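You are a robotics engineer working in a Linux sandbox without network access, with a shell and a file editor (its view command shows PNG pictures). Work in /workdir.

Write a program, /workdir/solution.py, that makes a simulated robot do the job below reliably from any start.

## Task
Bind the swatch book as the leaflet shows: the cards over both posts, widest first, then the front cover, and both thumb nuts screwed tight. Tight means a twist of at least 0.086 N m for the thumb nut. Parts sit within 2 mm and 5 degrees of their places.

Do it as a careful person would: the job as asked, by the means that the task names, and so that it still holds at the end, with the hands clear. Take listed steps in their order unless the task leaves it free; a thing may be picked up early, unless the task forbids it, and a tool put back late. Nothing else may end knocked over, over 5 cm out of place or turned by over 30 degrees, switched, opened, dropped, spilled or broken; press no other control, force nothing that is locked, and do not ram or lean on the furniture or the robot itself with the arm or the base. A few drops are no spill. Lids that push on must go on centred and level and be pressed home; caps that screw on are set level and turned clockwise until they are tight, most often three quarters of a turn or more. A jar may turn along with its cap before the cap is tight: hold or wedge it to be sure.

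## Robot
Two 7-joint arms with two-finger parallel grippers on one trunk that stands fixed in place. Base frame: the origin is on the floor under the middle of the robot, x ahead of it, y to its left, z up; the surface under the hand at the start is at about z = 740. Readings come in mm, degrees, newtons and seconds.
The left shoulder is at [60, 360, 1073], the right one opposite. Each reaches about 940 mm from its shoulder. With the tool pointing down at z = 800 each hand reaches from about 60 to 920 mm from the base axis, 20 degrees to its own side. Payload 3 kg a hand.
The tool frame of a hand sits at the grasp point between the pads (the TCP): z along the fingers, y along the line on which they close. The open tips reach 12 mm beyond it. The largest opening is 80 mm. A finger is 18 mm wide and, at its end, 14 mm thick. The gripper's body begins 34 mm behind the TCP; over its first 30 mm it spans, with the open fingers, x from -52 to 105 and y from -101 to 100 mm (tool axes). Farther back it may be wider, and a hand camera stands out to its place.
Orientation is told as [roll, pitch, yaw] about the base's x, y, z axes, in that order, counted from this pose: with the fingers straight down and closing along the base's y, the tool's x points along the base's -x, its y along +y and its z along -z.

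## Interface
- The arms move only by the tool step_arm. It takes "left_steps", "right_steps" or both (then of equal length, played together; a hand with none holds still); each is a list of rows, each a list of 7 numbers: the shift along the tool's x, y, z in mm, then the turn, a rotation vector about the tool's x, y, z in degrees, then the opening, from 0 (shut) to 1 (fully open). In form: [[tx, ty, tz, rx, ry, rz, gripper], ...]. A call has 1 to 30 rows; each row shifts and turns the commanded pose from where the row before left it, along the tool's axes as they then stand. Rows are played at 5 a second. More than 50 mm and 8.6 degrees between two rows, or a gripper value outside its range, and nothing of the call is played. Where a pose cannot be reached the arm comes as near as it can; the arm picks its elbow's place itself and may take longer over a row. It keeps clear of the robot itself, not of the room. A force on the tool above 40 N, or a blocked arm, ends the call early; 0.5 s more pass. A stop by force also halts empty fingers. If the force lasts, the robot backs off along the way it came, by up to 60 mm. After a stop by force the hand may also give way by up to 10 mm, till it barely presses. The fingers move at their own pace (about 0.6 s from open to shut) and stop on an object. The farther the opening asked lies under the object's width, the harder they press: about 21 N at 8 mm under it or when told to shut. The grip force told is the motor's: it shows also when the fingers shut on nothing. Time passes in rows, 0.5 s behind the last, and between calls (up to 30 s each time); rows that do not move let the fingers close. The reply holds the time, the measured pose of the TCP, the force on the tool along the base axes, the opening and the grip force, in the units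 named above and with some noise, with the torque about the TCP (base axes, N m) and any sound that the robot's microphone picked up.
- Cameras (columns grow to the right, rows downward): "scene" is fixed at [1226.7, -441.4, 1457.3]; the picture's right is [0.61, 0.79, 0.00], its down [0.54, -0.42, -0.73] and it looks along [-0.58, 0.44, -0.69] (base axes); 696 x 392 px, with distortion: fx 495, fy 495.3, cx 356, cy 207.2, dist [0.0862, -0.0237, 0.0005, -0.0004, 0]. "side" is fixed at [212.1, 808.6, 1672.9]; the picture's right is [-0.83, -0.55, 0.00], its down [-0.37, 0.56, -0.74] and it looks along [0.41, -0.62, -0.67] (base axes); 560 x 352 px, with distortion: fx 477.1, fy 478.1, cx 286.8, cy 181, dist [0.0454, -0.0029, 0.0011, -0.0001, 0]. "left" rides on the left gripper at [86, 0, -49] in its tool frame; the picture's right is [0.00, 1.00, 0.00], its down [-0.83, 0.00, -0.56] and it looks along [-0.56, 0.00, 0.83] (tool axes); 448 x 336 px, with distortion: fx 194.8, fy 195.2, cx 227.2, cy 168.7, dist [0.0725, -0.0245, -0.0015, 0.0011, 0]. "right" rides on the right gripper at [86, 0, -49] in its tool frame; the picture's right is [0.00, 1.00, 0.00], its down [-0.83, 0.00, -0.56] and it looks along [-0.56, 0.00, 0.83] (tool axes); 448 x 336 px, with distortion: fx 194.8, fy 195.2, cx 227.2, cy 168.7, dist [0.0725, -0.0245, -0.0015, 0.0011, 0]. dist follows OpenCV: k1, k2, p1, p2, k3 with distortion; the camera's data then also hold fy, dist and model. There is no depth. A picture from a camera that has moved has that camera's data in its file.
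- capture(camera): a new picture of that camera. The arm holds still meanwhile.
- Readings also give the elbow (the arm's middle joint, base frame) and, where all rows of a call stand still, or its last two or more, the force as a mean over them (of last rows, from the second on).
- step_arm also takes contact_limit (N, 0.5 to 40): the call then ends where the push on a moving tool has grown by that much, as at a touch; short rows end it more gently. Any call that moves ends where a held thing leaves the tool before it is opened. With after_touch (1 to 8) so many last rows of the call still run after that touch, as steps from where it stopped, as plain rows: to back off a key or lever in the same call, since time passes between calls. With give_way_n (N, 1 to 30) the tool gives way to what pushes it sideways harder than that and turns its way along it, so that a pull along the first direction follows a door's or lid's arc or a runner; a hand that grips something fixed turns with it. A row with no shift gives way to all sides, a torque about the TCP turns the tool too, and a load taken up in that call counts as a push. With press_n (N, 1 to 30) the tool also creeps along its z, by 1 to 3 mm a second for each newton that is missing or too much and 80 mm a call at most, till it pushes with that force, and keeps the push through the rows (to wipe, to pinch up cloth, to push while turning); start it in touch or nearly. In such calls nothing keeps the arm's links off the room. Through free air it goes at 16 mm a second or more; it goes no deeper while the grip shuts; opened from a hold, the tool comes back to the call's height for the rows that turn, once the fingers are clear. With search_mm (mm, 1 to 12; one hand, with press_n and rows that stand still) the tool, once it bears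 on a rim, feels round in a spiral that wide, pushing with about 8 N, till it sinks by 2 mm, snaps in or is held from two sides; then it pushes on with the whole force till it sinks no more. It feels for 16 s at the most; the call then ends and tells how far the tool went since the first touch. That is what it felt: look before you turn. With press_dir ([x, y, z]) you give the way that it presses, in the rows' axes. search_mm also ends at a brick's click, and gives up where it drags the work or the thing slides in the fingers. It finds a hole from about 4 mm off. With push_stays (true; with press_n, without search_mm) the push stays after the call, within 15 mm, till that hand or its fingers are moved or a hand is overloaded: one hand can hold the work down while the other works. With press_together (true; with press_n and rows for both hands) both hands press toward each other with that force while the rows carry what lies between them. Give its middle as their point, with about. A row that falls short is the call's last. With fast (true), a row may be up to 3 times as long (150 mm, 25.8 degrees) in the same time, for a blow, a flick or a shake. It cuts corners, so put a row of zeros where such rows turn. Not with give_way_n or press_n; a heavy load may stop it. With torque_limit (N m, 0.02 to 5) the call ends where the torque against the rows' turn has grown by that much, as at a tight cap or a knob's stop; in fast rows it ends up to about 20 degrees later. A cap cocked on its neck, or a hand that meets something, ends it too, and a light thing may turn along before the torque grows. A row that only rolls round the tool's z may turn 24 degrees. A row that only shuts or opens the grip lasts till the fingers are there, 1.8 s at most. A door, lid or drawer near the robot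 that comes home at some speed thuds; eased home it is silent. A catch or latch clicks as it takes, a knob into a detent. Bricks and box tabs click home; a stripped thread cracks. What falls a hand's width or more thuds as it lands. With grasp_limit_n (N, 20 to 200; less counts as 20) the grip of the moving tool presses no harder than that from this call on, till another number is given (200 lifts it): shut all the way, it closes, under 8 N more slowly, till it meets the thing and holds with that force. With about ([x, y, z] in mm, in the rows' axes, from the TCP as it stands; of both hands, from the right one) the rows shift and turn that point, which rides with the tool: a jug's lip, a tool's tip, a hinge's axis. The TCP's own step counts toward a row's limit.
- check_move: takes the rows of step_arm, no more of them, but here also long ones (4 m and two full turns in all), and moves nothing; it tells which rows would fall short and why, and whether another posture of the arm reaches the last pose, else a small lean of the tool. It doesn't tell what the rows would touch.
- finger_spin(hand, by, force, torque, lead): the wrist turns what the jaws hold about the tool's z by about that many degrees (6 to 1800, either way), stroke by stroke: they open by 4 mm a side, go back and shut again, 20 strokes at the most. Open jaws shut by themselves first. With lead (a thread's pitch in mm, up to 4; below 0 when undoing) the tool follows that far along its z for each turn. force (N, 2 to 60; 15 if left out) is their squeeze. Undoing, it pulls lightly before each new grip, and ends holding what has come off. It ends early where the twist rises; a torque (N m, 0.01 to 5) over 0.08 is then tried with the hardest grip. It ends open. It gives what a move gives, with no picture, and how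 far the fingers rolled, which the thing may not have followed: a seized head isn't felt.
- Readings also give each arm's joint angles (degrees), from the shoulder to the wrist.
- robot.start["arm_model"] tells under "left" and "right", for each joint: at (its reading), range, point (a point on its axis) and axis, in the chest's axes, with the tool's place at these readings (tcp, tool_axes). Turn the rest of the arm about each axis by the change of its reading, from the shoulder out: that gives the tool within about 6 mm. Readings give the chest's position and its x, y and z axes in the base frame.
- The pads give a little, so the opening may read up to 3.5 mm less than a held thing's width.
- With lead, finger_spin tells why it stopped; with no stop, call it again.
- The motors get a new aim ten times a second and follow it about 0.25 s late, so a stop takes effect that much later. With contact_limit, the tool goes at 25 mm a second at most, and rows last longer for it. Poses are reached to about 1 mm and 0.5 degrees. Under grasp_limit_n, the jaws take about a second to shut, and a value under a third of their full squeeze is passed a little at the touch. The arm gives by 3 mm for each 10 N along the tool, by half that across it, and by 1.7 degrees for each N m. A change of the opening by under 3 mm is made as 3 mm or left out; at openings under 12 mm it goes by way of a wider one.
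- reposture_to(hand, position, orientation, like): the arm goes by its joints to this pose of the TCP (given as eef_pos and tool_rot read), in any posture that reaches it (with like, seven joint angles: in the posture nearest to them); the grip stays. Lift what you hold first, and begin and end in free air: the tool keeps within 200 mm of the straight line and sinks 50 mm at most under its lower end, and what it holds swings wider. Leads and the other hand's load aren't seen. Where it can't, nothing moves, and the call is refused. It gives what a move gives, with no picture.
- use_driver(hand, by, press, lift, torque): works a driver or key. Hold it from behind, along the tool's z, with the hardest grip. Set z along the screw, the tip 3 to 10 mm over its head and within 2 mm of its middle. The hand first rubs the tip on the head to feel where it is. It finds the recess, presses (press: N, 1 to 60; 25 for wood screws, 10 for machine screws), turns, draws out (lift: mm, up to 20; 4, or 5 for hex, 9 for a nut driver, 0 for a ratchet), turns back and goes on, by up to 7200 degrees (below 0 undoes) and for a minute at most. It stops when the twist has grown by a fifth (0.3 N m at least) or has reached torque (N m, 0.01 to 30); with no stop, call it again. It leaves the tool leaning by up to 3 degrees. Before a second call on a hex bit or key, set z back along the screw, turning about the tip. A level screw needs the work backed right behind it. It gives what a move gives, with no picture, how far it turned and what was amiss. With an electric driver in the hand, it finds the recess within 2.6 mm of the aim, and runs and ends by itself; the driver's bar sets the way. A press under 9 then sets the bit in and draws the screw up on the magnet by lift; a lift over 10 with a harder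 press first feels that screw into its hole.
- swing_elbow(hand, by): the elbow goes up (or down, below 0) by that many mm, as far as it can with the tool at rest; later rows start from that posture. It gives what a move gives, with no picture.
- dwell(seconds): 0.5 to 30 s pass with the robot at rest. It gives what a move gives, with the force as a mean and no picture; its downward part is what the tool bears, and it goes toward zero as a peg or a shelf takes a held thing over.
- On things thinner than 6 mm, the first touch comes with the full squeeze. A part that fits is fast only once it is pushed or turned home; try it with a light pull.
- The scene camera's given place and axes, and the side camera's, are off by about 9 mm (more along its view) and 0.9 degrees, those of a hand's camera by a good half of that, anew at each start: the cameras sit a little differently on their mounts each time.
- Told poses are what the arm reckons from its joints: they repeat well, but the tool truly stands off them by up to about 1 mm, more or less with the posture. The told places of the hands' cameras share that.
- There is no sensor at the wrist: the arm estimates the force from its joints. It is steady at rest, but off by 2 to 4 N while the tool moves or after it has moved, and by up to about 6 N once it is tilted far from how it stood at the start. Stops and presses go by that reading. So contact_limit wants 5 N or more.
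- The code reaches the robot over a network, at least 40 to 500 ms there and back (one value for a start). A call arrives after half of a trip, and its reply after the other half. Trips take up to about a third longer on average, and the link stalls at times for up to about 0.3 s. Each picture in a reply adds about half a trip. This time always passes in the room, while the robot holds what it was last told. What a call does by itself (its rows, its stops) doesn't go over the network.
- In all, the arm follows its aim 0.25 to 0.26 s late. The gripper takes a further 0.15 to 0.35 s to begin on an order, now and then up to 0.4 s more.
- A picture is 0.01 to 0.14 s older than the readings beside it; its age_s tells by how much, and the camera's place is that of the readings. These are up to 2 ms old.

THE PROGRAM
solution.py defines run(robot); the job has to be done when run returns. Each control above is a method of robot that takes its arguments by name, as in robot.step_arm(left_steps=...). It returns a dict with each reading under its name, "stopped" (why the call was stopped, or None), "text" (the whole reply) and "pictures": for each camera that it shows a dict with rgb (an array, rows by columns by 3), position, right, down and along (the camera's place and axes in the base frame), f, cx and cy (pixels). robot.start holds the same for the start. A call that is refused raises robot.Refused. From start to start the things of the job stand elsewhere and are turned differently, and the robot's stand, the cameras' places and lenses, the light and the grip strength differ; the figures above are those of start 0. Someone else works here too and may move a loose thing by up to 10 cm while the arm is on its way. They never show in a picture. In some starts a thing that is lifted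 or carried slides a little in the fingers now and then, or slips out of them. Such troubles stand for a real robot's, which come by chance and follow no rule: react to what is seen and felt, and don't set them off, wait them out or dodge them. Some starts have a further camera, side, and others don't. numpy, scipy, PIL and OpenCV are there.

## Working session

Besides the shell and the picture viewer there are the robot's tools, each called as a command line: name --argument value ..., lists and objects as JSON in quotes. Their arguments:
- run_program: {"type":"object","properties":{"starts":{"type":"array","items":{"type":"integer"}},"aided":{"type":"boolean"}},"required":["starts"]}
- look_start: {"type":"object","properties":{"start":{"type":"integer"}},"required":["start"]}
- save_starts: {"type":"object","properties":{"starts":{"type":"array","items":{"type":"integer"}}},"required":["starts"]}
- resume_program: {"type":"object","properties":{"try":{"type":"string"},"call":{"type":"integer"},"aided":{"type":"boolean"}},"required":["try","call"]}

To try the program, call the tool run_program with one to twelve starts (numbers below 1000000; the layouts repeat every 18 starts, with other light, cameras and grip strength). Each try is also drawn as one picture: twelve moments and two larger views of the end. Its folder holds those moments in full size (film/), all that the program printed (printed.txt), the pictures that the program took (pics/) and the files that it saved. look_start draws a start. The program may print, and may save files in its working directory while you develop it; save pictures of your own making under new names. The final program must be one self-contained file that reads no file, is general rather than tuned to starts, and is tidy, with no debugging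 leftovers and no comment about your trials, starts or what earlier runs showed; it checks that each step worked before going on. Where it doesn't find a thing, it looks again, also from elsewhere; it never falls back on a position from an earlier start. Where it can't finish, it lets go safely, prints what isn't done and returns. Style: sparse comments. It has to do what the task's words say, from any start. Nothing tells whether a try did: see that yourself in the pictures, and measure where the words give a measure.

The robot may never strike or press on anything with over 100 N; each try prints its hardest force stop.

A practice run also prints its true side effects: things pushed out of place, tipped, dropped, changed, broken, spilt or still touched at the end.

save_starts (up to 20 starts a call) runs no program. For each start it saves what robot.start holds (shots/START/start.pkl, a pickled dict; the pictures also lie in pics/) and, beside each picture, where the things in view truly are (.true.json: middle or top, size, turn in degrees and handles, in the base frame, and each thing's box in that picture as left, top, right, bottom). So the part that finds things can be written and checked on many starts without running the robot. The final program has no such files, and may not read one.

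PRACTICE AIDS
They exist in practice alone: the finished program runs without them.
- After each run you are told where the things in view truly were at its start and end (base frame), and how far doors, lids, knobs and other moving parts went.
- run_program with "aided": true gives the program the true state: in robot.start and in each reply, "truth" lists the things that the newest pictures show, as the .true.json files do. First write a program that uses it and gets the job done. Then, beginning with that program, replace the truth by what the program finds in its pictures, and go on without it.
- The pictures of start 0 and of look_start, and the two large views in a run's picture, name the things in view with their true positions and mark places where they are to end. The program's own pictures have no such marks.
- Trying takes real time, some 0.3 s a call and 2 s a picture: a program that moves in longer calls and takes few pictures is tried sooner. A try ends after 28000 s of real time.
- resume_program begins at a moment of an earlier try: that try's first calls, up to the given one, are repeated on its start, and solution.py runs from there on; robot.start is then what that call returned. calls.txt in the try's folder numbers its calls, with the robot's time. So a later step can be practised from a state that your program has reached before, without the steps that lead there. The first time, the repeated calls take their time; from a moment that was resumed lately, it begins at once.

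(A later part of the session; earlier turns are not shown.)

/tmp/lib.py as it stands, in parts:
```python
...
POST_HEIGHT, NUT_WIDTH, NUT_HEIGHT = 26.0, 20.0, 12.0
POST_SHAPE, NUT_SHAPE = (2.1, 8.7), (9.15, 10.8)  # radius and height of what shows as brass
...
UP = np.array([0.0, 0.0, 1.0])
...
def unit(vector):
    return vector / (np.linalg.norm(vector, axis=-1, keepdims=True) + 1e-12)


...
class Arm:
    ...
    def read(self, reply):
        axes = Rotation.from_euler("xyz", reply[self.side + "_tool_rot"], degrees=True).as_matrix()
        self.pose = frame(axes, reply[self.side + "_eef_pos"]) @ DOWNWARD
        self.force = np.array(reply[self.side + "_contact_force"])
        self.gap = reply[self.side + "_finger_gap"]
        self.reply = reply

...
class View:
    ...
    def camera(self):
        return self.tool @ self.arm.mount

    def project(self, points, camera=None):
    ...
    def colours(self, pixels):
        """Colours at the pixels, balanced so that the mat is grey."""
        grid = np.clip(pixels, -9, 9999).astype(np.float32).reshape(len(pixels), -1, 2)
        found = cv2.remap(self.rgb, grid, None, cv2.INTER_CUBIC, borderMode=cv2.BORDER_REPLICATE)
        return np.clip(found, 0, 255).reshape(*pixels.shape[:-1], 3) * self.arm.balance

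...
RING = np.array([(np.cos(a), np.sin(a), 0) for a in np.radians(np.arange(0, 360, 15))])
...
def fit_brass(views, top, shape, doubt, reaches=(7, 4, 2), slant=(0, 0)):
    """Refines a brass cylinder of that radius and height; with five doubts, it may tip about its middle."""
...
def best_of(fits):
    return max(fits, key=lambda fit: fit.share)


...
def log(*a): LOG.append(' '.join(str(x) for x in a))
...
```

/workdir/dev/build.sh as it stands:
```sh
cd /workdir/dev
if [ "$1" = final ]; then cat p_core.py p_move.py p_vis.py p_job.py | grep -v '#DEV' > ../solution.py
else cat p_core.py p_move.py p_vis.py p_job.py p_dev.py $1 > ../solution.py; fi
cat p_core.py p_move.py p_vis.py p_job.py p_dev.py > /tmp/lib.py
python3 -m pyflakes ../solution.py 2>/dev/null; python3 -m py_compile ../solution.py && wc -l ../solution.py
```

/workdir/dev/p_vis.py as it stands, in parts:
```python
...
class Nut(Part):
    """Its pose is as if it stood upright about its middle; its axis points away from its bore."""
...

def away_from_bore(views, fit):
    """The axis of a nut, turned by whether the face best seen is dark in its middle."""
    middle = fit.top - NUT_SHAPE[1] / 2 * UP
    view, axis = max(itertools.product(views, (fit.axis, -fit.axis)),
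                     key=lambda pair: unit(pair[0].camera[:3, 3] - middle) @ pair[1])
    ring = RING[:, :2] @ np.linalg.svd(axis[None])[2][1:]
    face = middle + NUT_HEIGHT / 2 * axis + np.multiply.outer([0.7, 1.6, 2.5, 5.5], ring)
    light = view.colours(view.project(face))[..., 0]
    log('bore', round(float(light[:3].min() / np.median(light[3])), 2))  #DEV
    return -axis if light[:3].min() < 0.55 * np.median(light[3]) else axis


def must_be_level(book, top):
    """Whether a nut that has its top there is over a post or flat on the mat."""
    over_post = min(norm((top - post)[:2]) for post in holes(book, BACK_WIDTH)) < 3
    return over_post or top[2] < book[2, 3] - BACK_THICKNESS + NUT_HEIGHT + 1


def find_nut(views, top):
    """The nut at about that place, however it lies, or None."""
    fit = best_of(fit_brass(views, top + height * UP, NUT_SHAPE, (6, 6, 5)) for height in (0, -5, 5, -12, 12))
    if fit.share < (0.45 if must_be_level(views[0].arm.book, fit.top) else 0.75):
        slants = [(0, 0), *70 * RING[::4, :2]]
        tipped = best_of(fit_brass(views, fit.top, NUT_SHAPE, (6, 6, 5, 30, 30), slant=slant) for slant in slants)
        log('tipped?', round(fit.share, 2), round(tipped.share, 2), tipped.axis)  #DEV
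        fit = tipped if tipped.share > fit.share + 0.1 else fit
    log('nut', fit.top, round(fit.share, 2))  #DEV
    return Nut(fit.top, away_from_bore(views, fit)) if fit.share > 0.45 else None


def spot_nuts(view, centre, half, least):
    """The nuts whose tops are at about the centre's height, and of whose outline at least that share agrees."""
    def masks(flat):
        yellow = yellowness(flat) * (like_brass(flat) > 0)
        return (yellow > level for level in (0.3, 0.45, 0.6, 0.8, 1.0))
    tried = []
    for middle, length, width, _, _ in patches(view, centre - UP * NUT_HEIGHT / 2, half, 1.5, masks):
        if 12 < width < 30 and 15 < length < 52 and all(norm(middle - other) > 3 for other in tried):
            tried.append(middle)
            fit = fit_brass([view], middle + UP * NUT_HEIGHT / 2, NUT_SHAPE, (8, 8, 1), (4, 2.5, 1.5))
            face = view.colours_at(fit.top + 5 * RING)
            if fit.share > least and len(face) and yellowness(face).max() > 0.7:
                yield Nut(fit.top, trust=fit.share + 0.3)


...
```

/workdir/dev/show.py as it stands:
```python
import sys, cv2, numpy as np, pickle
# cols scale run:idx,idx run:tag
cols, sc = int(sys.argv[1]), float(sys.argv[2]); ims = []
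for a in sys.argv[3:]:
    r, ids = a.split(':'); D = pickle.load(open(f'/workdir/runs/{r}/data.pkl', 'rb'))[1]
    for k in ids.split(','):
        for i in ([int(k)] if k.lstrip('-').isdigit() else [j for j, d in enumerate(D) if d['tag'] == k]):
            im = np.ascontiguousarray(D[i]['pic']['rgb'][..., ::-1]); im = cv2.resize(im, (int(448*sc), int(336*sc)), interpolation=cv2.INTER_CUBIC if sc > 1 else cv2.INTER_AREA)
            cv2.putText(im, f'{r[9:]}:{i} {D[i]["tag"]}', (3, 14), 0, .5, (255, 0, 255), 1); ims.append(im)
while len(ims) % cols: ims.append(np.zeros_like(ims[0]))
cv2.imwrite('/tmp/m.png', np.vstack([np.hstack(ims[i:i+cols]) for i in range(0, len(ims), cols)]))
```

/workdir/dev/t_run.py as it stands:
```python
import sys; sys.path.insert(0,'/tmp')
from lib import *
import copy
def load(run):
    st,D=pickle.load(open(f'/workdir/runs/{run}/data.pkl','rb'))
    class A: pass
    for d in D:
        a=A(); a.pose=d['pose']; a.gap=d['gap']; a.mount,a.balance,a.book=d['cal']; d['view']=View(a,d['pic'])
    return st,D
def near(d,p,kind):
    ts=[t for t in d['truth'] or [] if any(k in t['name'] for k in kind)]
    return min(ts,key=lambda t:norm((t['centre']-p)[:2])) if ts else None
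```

View /tmp/m.png

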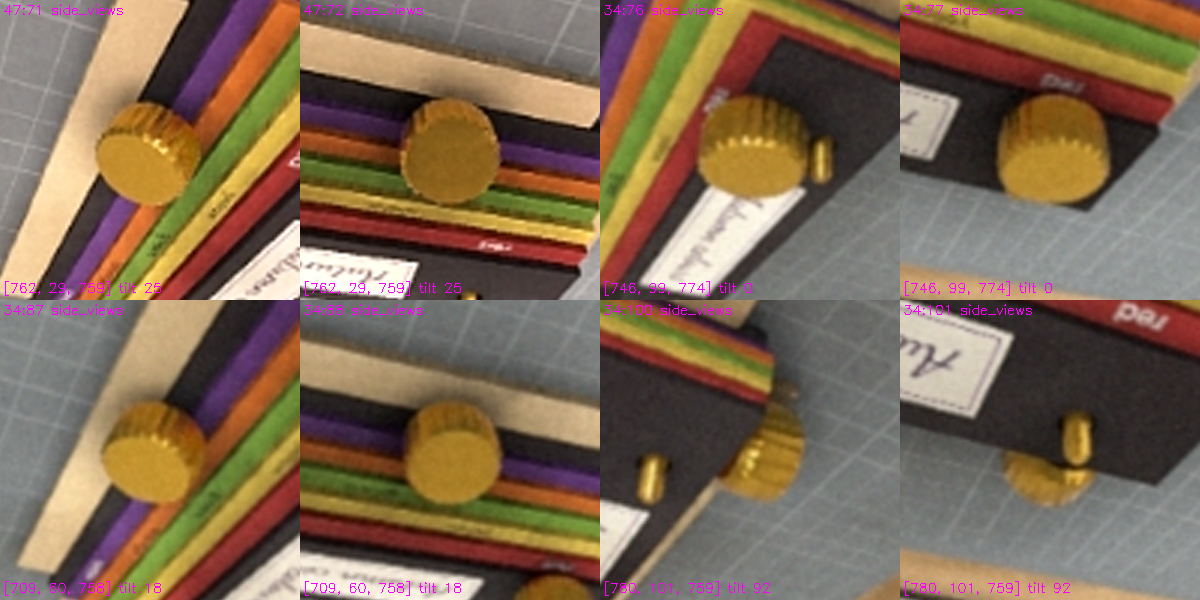

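```bash
cd /workdir/dev; cat > t_tip.py <<'E'
from t_run import *
def rough(views, fit):
    middle = fit.top - NUT_SHAPE[1] / 2 * UP; out=[]
    for view in views:
        c = unit(view.camera[:3, 3] - middle) @ fit.axis
        axis = fit.axis*np.sign(c)
        ring = RING[:, :2] @ np.linalg.svd(axis[None])[2][1:]
        face = middle + NUT_HEIGHT / 2 * axis + np.multiply.outer([4.5,6.5], ring)
        light = np.log(view.colours(view.project(face))[..., 0]+20)
        out.append((abs(c),light.std()))
    return max(out)[1]
cases={'013_start2':[90],'020_start32':[71,84,92],'020_start43':[81,91,96],'020_start34':[76,87,100,103],'020_start45':[119],'023_start47':[71],'023_start48':[43,48,61]}
for run,ids in cases.items():
    st,D=load(run)
    for i in ids:
        t=near(D[i],D[i]['pose'][:3,3],['nut']); v=[D[i]['view'],D[i+1]['view']]
        top=np.array(t['centre'])+6*UP
        fit=best_of(fit_brass(v,top+h*UP,NUT_SHAPE,(6,6,5)) for h in (0,-5,5))
        out=[fit]+[fit_brass(v,fit.top,NUT_SHAPE,(6,6,5,30,30),slant=s) for s in [*20*RING[::6,:2],*90*RING[:12:3,:2]]]
        print(run[9:],i,t['tilt'],'|',' '.join(f'{np.degrees(np.arccos(abs(f.axis[2]))):.0f}:{f.share*100:.0f}/{rough(v,f)*100:.0f}' for f in out), '=>', round(np.degrees(np.arccos(abs(max(out,key=lambda f:f.share-2*rough(v,f)+0.08*(f is fit)).axis[2])))))
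E
python3 t_tip.py
```

```text
2 90 0 | 0:59/2 9:74/4 9:73/5 9:70/5 10:70/5 71:51/21 74:64/25 73:56/25 78:38/30 => 9
32 71 13 | 0:46/1 17:62/1 16:58/2 16:66/1 20:62/1 79:39/16 73:53/19 79:48/19 76:48/24 => 16
32 84 13 | 0:45/1 17:66/1 17:67/1 19:64/1 18:62/1 87:43/21 74:53/19 85:53/20 77:49/18 => 17
32 92 12 | 0:46/1 16:72/2 15:73/2 18:66/2 17:68/2 79:35/21 74:53/21 83:59/22 80:48/22 => 15
43 81 140 | 0:45/19 7:44/16 15:44/21 40:59/4 23:46/17 74:52/28 66:60/15 86:54/33 63:54/22 => 40
43 91 28 | 0:50/2 24:74/3 13:61/2 26:79/3 27:82/3 76:56/16 84:54/20 89:65/8 79:55/26 => 27
43 96 87 | 0:50/17 3:49/17 6:50/18 8:47/19 28:54/19 87:65/24 64:55/42 90:46/39 75:47/36 => 0
34 76 0 | 0:62/2 3:57/2 2:61/2 4:55/2 4:57/2 75:52/21 67:64/17 73:64/16 87:49/18 => 0
34 87 18 | 0:49/1 10:48/2 4:41/1 18:59/1 19:60/1 86:51/17 72:52/16 71:43/14 82:47/19 => 19
34 100 92 | 0:39/24 18:52/45 12:49/46 19:46/44 21:52/46 76:42/44 73:41/40 89:46/53 64:47/13 => 64
34 103 29 | 0:46/2 24:60/3 21:59/3 24:61/2 25:60/2 72:58/11 83:45/7 85:48/6 83:52/6 => 24
45 119 92 | 0:42/21 32:41/14 27:41/24 24:50/24 32:41/24 82:44/23 82:42/14 82:54/3 88:50/3 => 82
47 71 25 | 0:49/3 14:52/4 12:51/4 19:56/3 23:52/3 87:55/19 88:44/15 78:44/5 83:46/18 => 0
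48 43 0 | 0:73/2 7:82/1 8:88/2 5:78/3 5:75/1 74:61/34 74:71/30 71:59/33 83:58/29 => 8
48 48 0 | 0:62/2 6:73/1 5:73/3 5:71/3 9:70/2 75:64/34 71:70/26 61:61/33 80:59/28 => 6
48 61 0 | 0:77/1 2:76/1 2:75/2 4:73/3 3:73/2 79:60/25 71:65/31 65:71/33 83:67/31 => 0
```

```bash
cd /workdir/dev; python3 - <<'E'
p='p_vis.py'; s=open(p).read()
old=s[s.index('def away_from_bore('):s.index('def must_be_level(')]
new='''def open_face(views, fit):
    """The face of a nut that is best seen: its normal, and its brightness in the middle and farther out."""
    middle = fit.top - NUT_SHAPE[1] / 2 * UP
    view, normal = max(itertools.product(views, (fit.axis, -fit.axis)),
                       key=lambda pair: unit(pair[0].camera[:3, 3] - middle) @ pair[1])
    ring = RING[:, :2] @ np.linalg.svd(normal[None])[2][1:]
    face = middle + NUT_HEIGHT / 2 * normal + np.multiply.outer([0.7, 1.6, 2.5, 4.5, 6.5], ring)
    light = view.colours(view.project(face))[..., 0]
    return normal, light[:3], light[3:]


'''
s=s.replace(old,new)
old=s[s.index('def find_nut('):s.index('def spot_nuts(')]
new='''def find_nut(views, top):
    """The nut at about that place, however it lies, or None. Its faces are even, and its bore shows dark."""
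    def merit(trial):
        return trial.share + 0.05 * (trial is fit) - 2 * min(0.1, np.log(open_face(views, trial)[2] + 20).std())
    fit = best_of(fit_brass(views, top + height * UP, NUT_SHAPE, (6, 6, 5)) for height in (0, -5, 5, -12, 12))
    if fit.share < (0.45 if must_be_level(views[0].arm.book, fit.top) else 0.75):
        slants = [*20 * RING[::6, :2], *90 * RING[:12:3, :2]]
        fit = max(fit, *(fit_brass(views, fit.top, NUT_SHAPE, (6, 6, 5, 30, 30), slant=slant) for slant in slants),
                  key=merit)
    normal, middle, farther = open_face(views, fit)
    log('nut', fit.top, fit.axis, round(fit.share, 2))  #DEV
    if fit.share < 0.45:
        return None
    log('bore', round(float(middle.min() / np.median(farther)), 2))  #DEV
    return Nut(fit.top, -normal if middle.min() < 0.55 * np.median(farther) else normal)


'''
s=s.replace(old,new)
open(p,'w').write(s)
E
sh build.sh; ls ../runs/0{13,20,23}*/data.pkl | xargs -n1 dirname | xargs -n1 basename | xargs -P 6 -n 1 python3 t_nut2.py 2>&1 | cut -c1-170; sed -i 's/^MAX_CARD, MAX_NUT = .*/MAX_CARD, MAX_NUT = 0, 2/' p_fault.py; sh build.sh p_fault.py
```

```text
1383 ../solution.py
013_start9 0 / 0 plain; min bore None max share on empty None
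2 90 ([697.0, -82.0, 756.0], 0) => [697. -83. 756.] 9 ['bore 0.99'] 1.4
013_start2 3 / 4 plain; min bore 0.99 max share on empty 0.15
43 76 ([697.0, 129.0, 756.0], 180) => [697. 129. 755.] 180 ['bore 0.12'] 0.4
43 81 ([758.0, 154.0, 778.0], 140) => [757. 153. 777.] 144 ['bore 0.35'] 1.6
43 91 ([749.0, 146.0, 777.0], 28) => [749. 146. 777.] 27 ['bore 1.0'] 1.4
43 96 ([754.0, 178.0, 759.0], 87) => [753. 178. 760.] 92 ['bore 0.06'] 1.4
020_start43 4 / 8 plain; min bore 0.98 max share on empty 0.16
32 71 ([758.0, 139.0, 758.0], 13) => [758. 138. 759.] 16 ['bore 0.98'] 1.2
32 79 ([751.0, 109.0, 756.0], 2) => [751. 108. 757.] 0 ['bore 0.98'] 1.3
32 84 ([758.0, 140.0, 758.0], 13) => [758. 139. 759.] 17 ['bore 0.98'] 1.3
32 92 ([758.0, 140.0, 758.0], 12) => [758. 139. 759.] 16 ['bore 0.99'] 1.3
020_start32 4 / 8 plain; min bore 0.99 max share on empty 0.17
34 76 ([746.0, 99.0, 774.0], 0) => [747. 100. 773.] 3 ['bore 0.97'] 1.4
34 87 ([709.0, 60.0, 758.0], 18) => [709.  61. 759.] 19 ['bore 0.97'] 1.4
34 100 ([780.0, 101.0, 759.0], 92) => None None [] 1.4
34 103 ([715.0, 101.0, 760.0], 29) => [714. 101. 761.] 23 ['bore 0.97'] 1.4
020_start34 4 / 8 plain; min bore 0.98 max share on empty 0.17
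45 119 ([754.0, -6.0, 760.0], 92) => [756.  -6. 758.] 97 ['bore 0.98'] 1.6
020_start45 8 / 9 plain; min bore 0.98 max share on empty 0.2
1 112 ([757.0, 139.0, 756.0], 2) => [757. 139. 757.] 0 ['bore 0.99'] 1.4
1 184 False => [815. 146. 778.] 0 ['bore 0.99'] 0.4
1 189 ([814.0, 29.0, 781.0], 3) => [815.  29. 781.] 0 ['bore 0.99'] 0.4
013_start1 9 / 12 plain; min bore 0.99 max share on empty 0.26
023_start46 10 / 10 plain; min bore 0.96 max share on empty 0.15
023_start48 13 / 13 plain; min bore 0.97 max share on empty 0.19
023_start49 11 / 11 plain; min bore 0.97 max share on empty 0.15
47 71 ([762.0, 29.0, 759.0], 25) => [761.  29. 760.] 20 ['bore 0.96'] 0.7
023_start47 15 / 16 plain; min bore 0.96 max share on empty 0.17
1416 ../solution.py
```

run_program --starts '[55,56,61,63,54,59]' --aided true

```text
start 55: the program ran to its end; ended at 765 s after 372 calls; force stops 0; side effects: none; picture: runs/024_start55/film.png
truly, at the start (base frame, mm): purple swatch card middle [760.0, -155.0, 755.0], turned 0.0 degrees; orange swatch card middle [665.0, 345.0, 755.0], turned -90.0 degrees; green swatch card middle [855.0, 345.0, 755.0], turned -90.0 degrees; yellow swatch card middle [760.0, -245.0, 755.0], turned 0.0 degrees; red swatch card middle [760.0, -65.0, 755.0], turned 0.0 degrees; front cover middle [760.0, 345.0, 755.0], turned -90.0 degrees; thumb nut middle [667.0, 128.0, 752.0], turned 95.0 degrees; thumb nut middle [664.0, 49.0, 752.0], turned 69.0 degrees; swatch project board middle [760.0, 95.0, 747.0], turned -90.0 degrees
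truly, at the end (base frame, mm): purple swatch card middle [793.0, 95.0, 751.0], turned -90.0 degrees; orange swatch card middle [796.0, 95.0, 754.0], turned -90.0 degrees; green swatch card middle [798.0, 95.0, 757.0], turned -90.0 degrees; yellow swatch card middle [800.0, 95.0, 760.0], turned -90.0 degrees; red swatch card middle [803.0, 95.0, 763.0], turned -90.0 degrees; front cover middle [806.0, 95.0, 766.0], turned -90.0 degrees; thumb nut middle [810.0, 147.0, 778.0], turned -57.0 degrees; thumb nut middle [810.0, 43.0, 778.0], turned -44.0 degrees; swatch project board middle [760.0, 95.0, 747.0], turned -90.0 degrees; back cover middle [790.0, 95.0, 761.0], turned -90.0 degrees

start 56: the program ran to its end; ended at 537 s after 274 calls; force stops 0; side effects: none; picture: runs/024_start56/film.png
truly, at the start (base frame, mm): purple swatch card middle [710.0, -355.0, 755.0], turned 0.0 degrees; orange swatch card middle [615.0, 145.0, 755.0], turned -90.0 degrees; green swatch card middle [805.0, 145.0, 755.0], turned -90.0 degrees; yellow swatch card middle [710.0, -445.0, 755.0], turned 0.0 degrees; red swatch card middle [710.0, -265.0, 755.0], turned 0.0 degrees; front cover middle [710.0, 145.0, 755.0], turned -90.0 degrees; thumb nut middle [625.0, -58.0, 752.0], turned -90.0 degrees; thumb nut middle [612.0, -128.0, 752.0], turned 70.0 degrees; swatch project board middle [710.0, -105.0, 747.0], turned -90.0 degrees; back cover middle [740.0, -105.0, 761.0], turned -90.0 degrees
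truly, at the end (base frame, mm): purple swatch card middle [743.0, -105.0, 751.0], turned -90.0 degrees; orange swatch card middle [746.0, -105.0, 754.0], turned -90.0 degrees; green swatch card middle [748.0, -105.0, 757.0], turned -90.0 degrees; yellow swatch card middle [750.0, -105.0, 760.0], turned -90.0 degrees; red swatch card middle [753.0, -105.0, 763.0], turned -90.0 degrees; front cover middle [756.0, -105.0, 766.0], turned -90.0 degrees; thumb nut middle [760.0, -53.0, 778.0], turned 174.0 degrees; thumb nut middle [760.0, -157.0, 778.0], turned -27.0 degrees; swatch project board middle [710.0, -105.0, 747.0], turned -90.0 degrees; back cover middle [740.0, -105.0, 761.0], turned -90.0 degrees

start 61: the program ran to its end; ended at 740 s after 347 calls; force stops 0; side effects: none; picture: runs/024_start61/film.png
truly, at the start (base frame, mm): purple swatch card middle [710.0, -155.0, 755.0], turned 0.0 degrees; orange swatch card middle [615.0, 345.0, 755.0], turned -90.0 degrees; green swatch card middle [805.0, 345.0, 755.0], turned -90.0 degrees; yellow swatch card middle [710.0, -245.0, 755.0], turned 0.0 degrees; red swatch card middle [710.0, -65.0, 755.0], turned 0.0 degrees; front cover middle [710.0, 345.0, 755.0], turned -90.0 degrees; thumb nut middle [625.0, 142.0, 752.0], turned -90.0 degrees; thumb nut middle [608.0, 56.0, 752.0], turned -13.0 degrees; swatch project board middle [710.0, 95.0, 747.0], turned -90.0 degrees; back cover middle [740.0, 95.0, 761.0], turned -90.0 degrees
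truly, at the end (base frame, mm): purple swatch card middle [743.0, 95.0, 751.0], turned -90.0 degrees; orange swatch card middle [745.0, 95.0, 754.0], turned -90.0 degrees; green swatch card middle [748.0, 95.0, 757.0], turned -90.0 degrees; yellow swatch card middle [751.0, 95.0, 760.0], turned -90.0 degrees; red swatch card middle [753.0, 95.0, 763.0], turned -90.0 degrees; front cover middle [756.0, 95.0, 766.0], turned -90.0 degrees; thumb nut middle [760.0, 147.0, 778.0], turned 44.0 degrees; thumb nut middle [760.0, 43.0, 778.0], turned -116.0 degrees; swatch project board middle [710.0, 95.0, 747.0], turned -90.0 degrees; back cover middle [740.0, 95.0, 761.0], turned -90.0 degrees

start 63: the program ran to its end; ended at 618 s after 325 calls; force stops 0; side effects: none; picture: runs/024_start63/film.png
truly, at the start (base frame, mm): purple swatch card middle [760.0, -305.0, 755.0], turned 0.0 degrees; orange swatch card middle [665.0, 195.0, 755.0], turned -90.0 degrees; green swatch card middle [855.0, 195.0, 755.0], turned -90.0 degrees; yellow swatch card middle [760.0, -395.0, 755.0], turned 0.0 degrees; red swatch card middle [760.0, -215.0, 755.0], turned 0.0 degrees; front cover middle [760.0, 195.0, 755.0], turned -90.0 degrees; thumb nut middle [675.0, -8.0, 752.0], turned -90.0 degrees; thumb nut middle [678.0, -71.0, 752.0], turned 41.0 degrees; swatch project board middle [760.0, -55.0, 747.0], turned -90.0 degrees; back cover middle [790.0, -55.0, 761.0], turned -90.0 degrees
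truly, at the end (base frame, mm): purple swatch card middle [793.0, -55.0, 751.0], turned -90.0 degrees; orange swatch card middle [796.0, -56.0, 754.0], turned -90.0 degrees; green swatch card middle [798.0, -56.0, 757.0], turned -90.0 degrees; yellow swatch card middle [800.0, -54.0, 760.0], turned -90.0 degrees; red swatch card middle [803.0, -54.0, 763.0], turned -90.0 degrees; front cover middle [806.0, -54.0, 766.0], turned -90.0 degrees; thumb nut middle [810.0, -3.0, 778.0], turned -157.0 degrees; thumb nut middle [810.0, -107.0, 778.0], turned -31.0 degrees; swatch project board middle [760.0, -55.0, 747.0], turned -90.0 degrees; back cover middle [790.0, -55.0, 761.0], turned -90.0 degrees

start 54: the program ran to its end; ended at 874 s after 398 calls; force stops 0; side effects: none; picture: runs/024_start54/film.png
truly, at the start (base frame, mm): purple swatch card middle [760.0, -255.0, 755.0], turned 0.0 degrees; orange swatch card middle [665.0, 245.0, 755.0], turned -90.0 degrees; green swatch card middle [855.0, 245.0, 755.0], turned -90.0 degrees; yellow swatch card middle [760.0, -345.0, 755.0], turned 0.0 degrees; red swatch card middle [760.0, -165.0, 755.0], turned 0.0 degrees; front cover middle [760.0, 245.0, 755.0], turned -90.0 degrees; thumb nut middle [675.0, 42.0, 752.0], turned -90.0 degrees; thumb nut middle [675.0, -52.0, 752.0], turned -90.0 degrees; swatch project board middle [760.0, -5.0, 747.0], turned -90.0 degrees; back cover middle [790.0, -5.0, 761.0], turned -90.0 degrees
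truly, at the end (base frame, mm): purple swatch card middle [793.0, -6.0, 751.0], turned -91.0 degrees; orange swatch card middle [796.0, -5.0, 754.0], turned -90.0 degrees; green swatch card middle [798.0, -5.0, 757.0], turned -90.0 degrees; yellow swatch card middle [801.0, -5.0, 760.0], turned -90.0 degrees; red swatch card middle [803.0, -5.0, 763.0], turned -90.0 degrees; front cover middle [806.0, -5.0, 766.0], turned -90.0 degrees; thumb nut middle [810.0, 47.0, 778.0], turned 137.0 degrees; thumb nut middle [810.0, -57.0, 778.0], turned 147.0 degrees

start 59: the program ran to its end; ended at 652 s after 349 calls; force stops 0; side effects: none; picture: runs/024_start59/film.png
truly, at the start (base frame, mm): purple swatch card middle [710.0, -205.0, 755.0], turned 0.0 degrees; orange swatch card middle [615.0, 295.0, 755.0], turned -90.0 degrees; green swatch card middle [805.0, 295.0, 755.0], turned -90.0 degrees; yellow swatch card middle [710.0, -295.0, 755.0], turned 0.0 degrees; red swatch card middle [710.0, -115.0, 755.0], turned 0.0 degrees; front cover middle [710.0, 295.0, 755.0], turned -90.0 degrees; thumb nut middle [644.0, 94.0, 752.0], turned 60.0 degrees; thumb nut middle [633.0, 11.0, 752.0], turned -152.0 degrees; swatch project board middle [710.0, 45.0, 747.0], turned -90.0 degrees; back cover middle [740.0, 45.0, 761.0], turned -90.0 degrees
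truly, at the end (base frame, mm): purple swatch card middle [752.0, 28.0, 751.0], turned -90.0 degrees; orange swatch card middle [755.0, 28.0, 754.0], turned -90.0 degrees; green swatch card middle [757.0, 28.0, 757.0], turned -90.0 degrees; yellow swatch card middle [759.0, 28.0, 760.0], turned -90.0 degrees; red swatch card middle [761.0, 28.0, 763.0], turned -90.0 degrees; front cover middle [765.0, 28.0, 766.0], turned -90.0 degrees; thumb nut middle [769.0, 80.0, 778.0], turned -39.0 degrees; thumb nut middle [768.0, -24.0, 778.0], turned 101.0 degrees; swatch project board middle [719.0, 28.0, 747.0], turned -90.0 degrees; back cover middle [749.0, 28.0, 761.0], turned -90.0 degrees
```

```bash
cd /workdir; for s in 55 56 61 63 54 59; do echo "--- $s leant $(grep -c leant runs/024_start$s/log.txt)"; grep -E '^(TROUBLE|drag|PROBE|PRINT|book|right nut)' runs/024_start$s/log.txt | sed 's/the commanded pose.*//; s/arm was stopped: stopped//' | cut -c1-130; done
```

```text
--- 55 leant 0
TROUBLE INJECTED [([763.0, 143.0, 759.0], 88.0, 26)]
right nut [-0.47  0.13  0.87] 8 [695.3 163.0 770.8 h-17.2 r0.0 p8.0] 0.0
TROUBLE INJECTED [([763.0, 143.0, 759.0], 89.0, 25)]
right nut [-0.44 -0.05  0.9 ] 8 [693.3 163.6 767.3 h-17.2 r0.0 p8.0] 0.0
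TROUBLE the left  in row 5 (left hand): the held thing left the tool; 
TROUBLE the left  in row 6 (left hand): the held thing left the tool; 
PROBE loose False None
TROUBLE INJECTED [([763.0, 45.0, 760.0], 76.0, 29)]
right nut [-0.47 -0.08  0.88] 8 [692.5 163.9 766.8 h-17.2 r0.0 p8.0] 0.0
TROUBLE INJECTED [([701.0, 147.0, 752.0], 56.0, 0)]
PROBE loose False None
PRINT The swatch book is bound.
--- 56 leant 0
TROUBLE INJECTED [([643.0, -63.0, 752.0], -90.0, 0)]
TROUBLE INJECTED [([704.0, -53.0, 757.0], -86.0, 10)]
PROBE loose False None
TROUBLE INJECTED [([684.0, -141.0, 752.0], 70.0, 0)]
PROBE loose False None
PRINT The swatch book is bound.
--- 61 leant 0
TROUBLE INJECTED [([689.0, 146.0, 754.0], -89.0, 167)]
TROUBLE the left  in row 5 (left hand): the held thing left the tool; 
TROUBLE the grasp failed
right nut [-0.38  0.92  0.12] 48 [613.4 161.2 763.1 h-19.8 r0.0 p48.0] 0.0
TROUBLE INJECTED [([617.0, 158.0, 752.0], 146.0, 0)]
PROBE loose False None
TROUBLE INJECTED [([643.0, 52.0, 752.0], -13.0, 0)]
TROUBLE INJECTED [([671.0, 49.0, 752.0], -13.0, 0)]
PROBE loose False None
PRINT The swatch book is bound.
--- 63 leant 0
TROUBLE INJECTED [([728.0, -6.0, 752.0], -90.0, 0)]
TROUBLE INJECTED [([743.0, -6.0, 755.0], -90.0, 19)]
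right nut [-0.41  0.02  0.91] 8 [692.9 17.3 767.9 h30.8 r0.0 p8.0] 0.0
PROBE loose False None
TROUBLE INJECTED [([761.0, -76.0, 759.0], 64.0, 23)]
right nut [-0.29 -0.18  0.94] 0 [692.0 16.7 768.9 h30.8 r0.0 p-0.0] 0.0
TROUBLE INJECTED [([733.0, -33.0, 752.0], 69.0, 0)]
PROBE loose False None
PRINT The swatch book is bound.
--- 54 leant 0
TROUBLE the grasp failed
TROUBLE INJECTED [([799.0, 47.0, 777.0], -91.0, 27)]
book 0.05745531645435397 -0.06644320425385786
right nut [-0.38  0.03  0.93] 8 [692.7 63.3 767.2 h-25.1 r0.0 p8.0] 0.0
TROUBLE INJECTED [([800.0, 46.0, 778.0], -87.0, 28)]
book 0.3403899678400077 -0.04429646112532737
right nut [-0.35 -0.06  0.94] 0 [691.1 64.0 768.3 h-25.1 r0.0 p-0.0] 0.0
PROBE loose False None
TROUBLE INJECTED [([751.0, -56.0, 756.0], -90.0, 178)]
right nut [-0. -0. -1.] 48 [655.6 -66.8 762.7 h85.6 r0.0 p48.0] 1.2
TROUBLE INJECTED [([681.0, -74.0, 752.0], -33.0, 180)]
right nut [-0. -0. -1.] 48 [652.4 3.3 762.5 h105.8 r0.0 p48.0] 1.5
TROUBLE the right  in row 30 (right hand): the held thing left the tool; 
right nut [ 0.25 -0.96 -0.09] 48 [652.4 3.2 762.4 h105.8 r0.0 p48.0] 1.5
PROBE loose False None
PRINT The swatch book is bound.
--- 59 leant 0
TROUBLE the card slipped
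book 19.799721063628464 -0.13833766771126932
drag [709.2 -205.1 755.3 h0.4 r-13.6 p0.3] -> [709.4 -221.1 756.9 h0.4 r0.0 p0.0] -5.4 right [708.9 -162.7 759.1 h90.4 r0.0 p-0.0]
TROUBLE INJECTED [([709.0, 80.0, 756.0], 60.0, 2)]
PROBE loose False None
TROUBLE INJECTED [([713.0, -17.0, 757.0], -152.0, 10)]
PROBE loose False None
PRINT The swatch book is bound.
```

```bash
cd /workdir/dev; cat > t_board.py <<'E'
from t_run import *
for run in sys.argv[1:]:
    st,D=load(run); p=None
    for i,d in enumerate(D):
        ts=[t for t in d['truth'] or [] if 'board' in t['name']]
        if ts and (ts[0]['centre'],ts[0]['yaw'])!=p:
            p=(ts[0]['centre'],ts[0]['yaw']); print(run[9:],i,d['tag'],p)
E
python3 t_board.py 024_start59
```

```text
59 0 overview ([710.0, 45.0, 747.0], -90.0)
59 17 held_card ([718.0, 30.0, 747.0], -90.0)
59 18 look_down ([719.0, 28.0, 747.0], -90.0)
```

```bash
cd /workdir; awk '/== bind_card/{f=1} f' runs/024_start59/log.txt | sed -E 's/ E \[[-0-9, ]*\]//' | cut -c1-220 | sed -n 1,75p; cd dev; python3 show.py 4 0.8 024_start59:11 024_start59:12 024_start59:13 024_start59:14 024_start59:15 024_start59:16 024_start59:17 024_start59:18
```

```text
== bind_card (58,)
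plan 3.0 right (14, 0, 24, 20, 0) [9.5 9.5] 0.0
   . l 49.9 [599.9, 380.5, 979.6] [0.2, -0.1, 0.2] e [-0.1  0.5 -0.4] F [1.1, -1.1, -2.3] g 80.0 0.0
   . r 52.8 [731.2, -206.2, 811.7] [0.2, 24.0, 0.2] e [-0.  -0.7 -0.3] F [0.4, 0.5, -0.7] g 80.0 0.1
# 10 reach_card
refind 1.29 ('[710.6 -205.6 756.6 h0.3 r0.3 p-0.3]', 58.0, 1.0)
plan -0.0 right (14, 0, 24, 20, 0) [9.5 9.5] 0.0
threaded? [[-101.6, -285.3, 1.2], [1.8, -180.8, 1.7]]
   . r 54.8 [730.3, -205.4, 806.7] [0.5, 23.6, 0.3] e [-0.2  0.1 -0.1] F [0.0, 0.3, -1.3] g 72.0 0.1
   . r 56.9 [730.2, -205.5, 779.8] [0.5, 23.6, 0.3] e [-0.3 -0.   0. ] F [0.6, 0.7, -0.2] g 72.0 0.0
   . r 59.1 [730.1, -205.7, 762.0] [0.5, 23.6, 0.3] e [-0.4 -0.2  0.2] F [0.2, -0.6, 0.6] g 72.0 0.0
   . r 61.1 [730.1, -205.6, 762.0] [0.5, 23.6, 0.3] e [-0.4 -0.1  0.2] F [0.3, -0.6, 0.6] g 57.3 22.5
   . r 63.0 [730.4, -205.5, 798.6] [0.5, 23.6, 0.3] e [-0.1 -0.  -0. ] F [-0.5, 0.7, -0.5] g 57.3 22.1
# 11 held_card
held 1.0 [710.7 -205.6 793.1 h0.2 r0.2 p-0.1] slid [-0.2 -0.1 -0.0 h-0.0 r-0.1 p0.2]
   . r 67.2 [743.3, 24.3, 799.0] [0.2, 23.9, -89.7] e [-0.2 -0.4  0. ] F [-2.8, -1.3, -3.3] g 57.3 22.9
# 12 held_card
held 0.98 [743.2 44.1 793.7 h-89.7 r-0.0 p0.0] slid [-0.0 0.0 0.0 h-0.0 r0.1 p-0.2]
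   . r 68.9 [743.7, 24.4, 787.9] [0.2, 23.9, -89.7] e [ 0.2 -0.2  0. ] F [-0.7, 0.0, -0.9] g 57.3 22.7
   . r 71.1 [743.9, 24.5, 777.6] [0.2, 23.9, -89.7] e [ 0.4 -0.1  0.7] F [-1.0, 0.3, -2.9] g 57.3 22.6
# 13 held_card
held 0.98 [743.7 44.2 772.3 h-89.7 r0.1 p0.1] slid [0.1 -0.1 0.0 h-0.0 r0.1 p0.0]
threaded? [[0.3, -0.2, -5.1], [0.4, -0.2, -5.3]]
   . r 73.1 [743.9, 24.5, 777.6] [0.2, 23.9, -89.7] e [ 0.4 -0.1  0.7] F [-1.0, 0.2, -2.7] g 72.2 0.1
   . r 74.7 [743.3, 24.8, 812.4] [0.2, 23.9, -89.7] e [-0.2  0.2  0.5] F [-1.6, -1.9, -0.5] g 72.2 0.1
# 14 bind_card
refind 1.21 ('[743.8 44.1 752.8 h-89.6 r0.1 p0.0]', 58.0, 0.99)
threaded? [[0.3, -0.3, -2.3], [0.5, -0.3, -2.3]]
== bind_card (53,)
plan 3.0 left (14, 180, 24, 20, 0) [9.5 9.5] 0.0
   . r 79.6 [599.3, -379.9, 980.3] [0.2, 0.2, 0.0] e [-0.7  0.1  0.3] F [-0.4, 0.7, 0.2] g 72.2 0.0
   . l 84.2 [614.9, 315.5, 811.6] [0.0, 24.3, 90.4] e [-0.5  0.7 -0.2] F [-0.3, 0.2, -1.1] g 80.0 0.1
# 15 reach_card
refind 1.29 ('[615.1 295.2 757.0 h-89.8 r0.1 p0.2]', 53.0, 0.97)
plan 0.0 left (14, 180, 24, 20, 0) [9.5 9.5] 0.0
threaded? [[-130.4, 249.8, -1.0], [-130.5, 249.8, -1.3]]
   . l 86.5 [614.3, 315.5, 807.0] [-0.2, 23.6, 90.3] e [-0.7  0.3 -0.2] F [0.6, -0.5, 1.2] g 66.9 0.1
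   . l 88.6 [614.3, 315.2, 780.3] [-0.2, 23.6, 90.3] e [-0.7  0.   0.1] F [-0.5, 1.4, -1.6] g 66.9 0.0
   . l 89.8 [614.3, 315.3, 780.3] [-0.2, 23.6, 90.3] e [-0.7  0.1  0.1] F [-0.3, 1.4, -1.6] g 66.9 0.0
   . l 91.0 [615.2, 315.9, 780.1] [-0.2, 23.6, 90.3] e [ 0.2  0.7 -0.1] F [-0.3, 0.0, -0.6] g 66.9 0.0
   . l 93.3 [615.1, 315.9, 762.5] [-0.2, 23.6, 90.3] e [0.1 0.7 0.3] F [-1.1, 0.6, -0.2] g 66.9 0.1
   . l 95.1 [615.0, 315.9, 762.5] [-0.2, 23.6, 90.3] e [0.  0.7 0.3] F [-1.1, 0.3, -0.1] g 52.2 22.9
   . l 96.9 [615.2, 315.5, 798.8] [-0.2, 23.6, 90.3] e [0.2 0.3 0.4] F [-1.0, 0.2, -1.1] g 52.2 22.5
# 16 held_card
held 0.95 [615.3 294.7 793.0 h-89.7 r-0.3 p0.2] slid [0.1 -0.1 -0.4 h0.1 r-0.4 p0.0]
   . l 100.2 [746.4, 69.4, 800.8] [0.1, 23.2, 90.5] e [1.  3.2 1.5] F [-3.7, 8.9, 2.1] g 52.0 22.1
# 17 held_card
held 0.42 [747.5 47.5 800.0 h-89.1 r-1.0 p-2.6] slid [1.1 1.0 5.2 h0.5 r-0.5 p-3.2]
refind -inf None
TROUBLE the card slipped
   . l 103.4 [747.3, 71.0, 788.9] [0.0, 23.2, 90.5] e [ 1.9  4.8 38.4] F [-0.9, 1.8, 0.7] g 52.0 22.1 stopped in row 8 (left hand): the force on the tool changed by as much as was asked; the commanded pose now lies on th
   . l 105.0 [747.2, 70.8, 788.8] [0.0, 23.2, 90.5] e [-0.1 -0.2 -0.1] F [-0.3, -0.2, 1.1] g 66.9 0.1
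   . l 106.8 [747.0, 70.5, 825.8] [0.0, 23.3, 90.5] e [-0.3 -0.5 -0.3] F [-0.4, 0.7, -0.9] g 66.9 0.2
== bind_card (53,)
   . l 111.9 [747.1, 50.0, 895.5] [0.0, 11.7, -24.3] e [-0.3 -0.2 -0.5] F [-0.7, 0.5, -1.2] g 80.0 0.0
# 18 look_down
refind 1.3 ('[747.2 51.9 771.9 h-91.0 r0.5 p12.2]', 53.0, 1.0)
plan 3.0 right (14, 0, 24, 20, 0) [9.5 9.5] 0.0
   . l 115.6 [599.9, 379.0, 979.4] [-0.3, -0.1, 0.0] e [-0.1 -1.  -0.6] F [-0.9, 1.1, -2.2] g 80.0 0.1
   . r 120.6 [746.2, 32.2, 823.8] [0.2, 36.4, -91.3] e [-0.6  1.   1.1] F [-2.1, 0.2, -2.1] g 80.0 0.0
# 19 reach_card
refind 1.28 ('[747.5 51.1 772.2 h-90.8 r1.0 p12.4]', 53.0, 1.0)
plan 0.0 right (14, 0, 24, 20, 0) [9.5 9.5] 0.0
threaded? [[2.5, 5.1, 25.4], [0.6, 7.6, 3.0]]
   . r 122.9 [746.3, 31.3, 819.4] [0.8, 36.6, -90.4] e [-0.8  0.9  1.5] F [-0.7, -0.1, -2.1] g 66.9 0.0
   . r 125.0 [746.5, 31.5, 791.9] [0.8, 36.6, -90.4] e [-0.6  1.1  1. ] F [-2.5, 0.6, -1.4] g 66.9 0.0
   . r 126.2 [747.2, 30.5, 792.0] [0.8, 36.6, -90.4] e [0.1 0.1 1.1] F [-3.0, 0.4, -2.5] g 66.9 0.0
   . r 128.5 [746.6, 30.5, 773.8] [0.8, 36.6, -90.4] e [-0.5  0.1  0.9] F [-3.1, 1.1, -1.6] g 66.9 0.1
   . r 130.3 [746.5, 30.5, 773.7] [0.8, 36.6, -90.4] e [-0.6  0.1  0.8] F [-3.1, 1.0, -1.6] g 52.2 23.0
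   . r 132.1 [746.7, 30.4, 811.0] [0.8, 36.6, -90.4] e [-0.4 -0.   1.1] F [-2.0, 1.4, -2.2] g 52.2 22.4
# 20 held_card
held 1.0 [747.0 51.2 809.3 h-90.7 r0.6 p12.5] slid [-0.1 -0.0 -0.2 h0.0 r-0.4 p0.1]
   . r 134.2 [745.6, 24.3, 790.0] [-0.1, 24.2, -90.1] e [-0.4 -0.2  1.3] F [-1.0, 1.1, -0.7] g 52.2 22.6
   . r 136.2 [745.8, 25.2, 784.9] [-0.1, 24.1, -90.1] e [-0.2  0.7  7.2] F [-0.6, 0.5, -0.7] g 52.2 22.9 stopped in row 6 (right hand): the force on the tool changed by as much as was asked; the commanded pose now lies o
# 21 held_card
```

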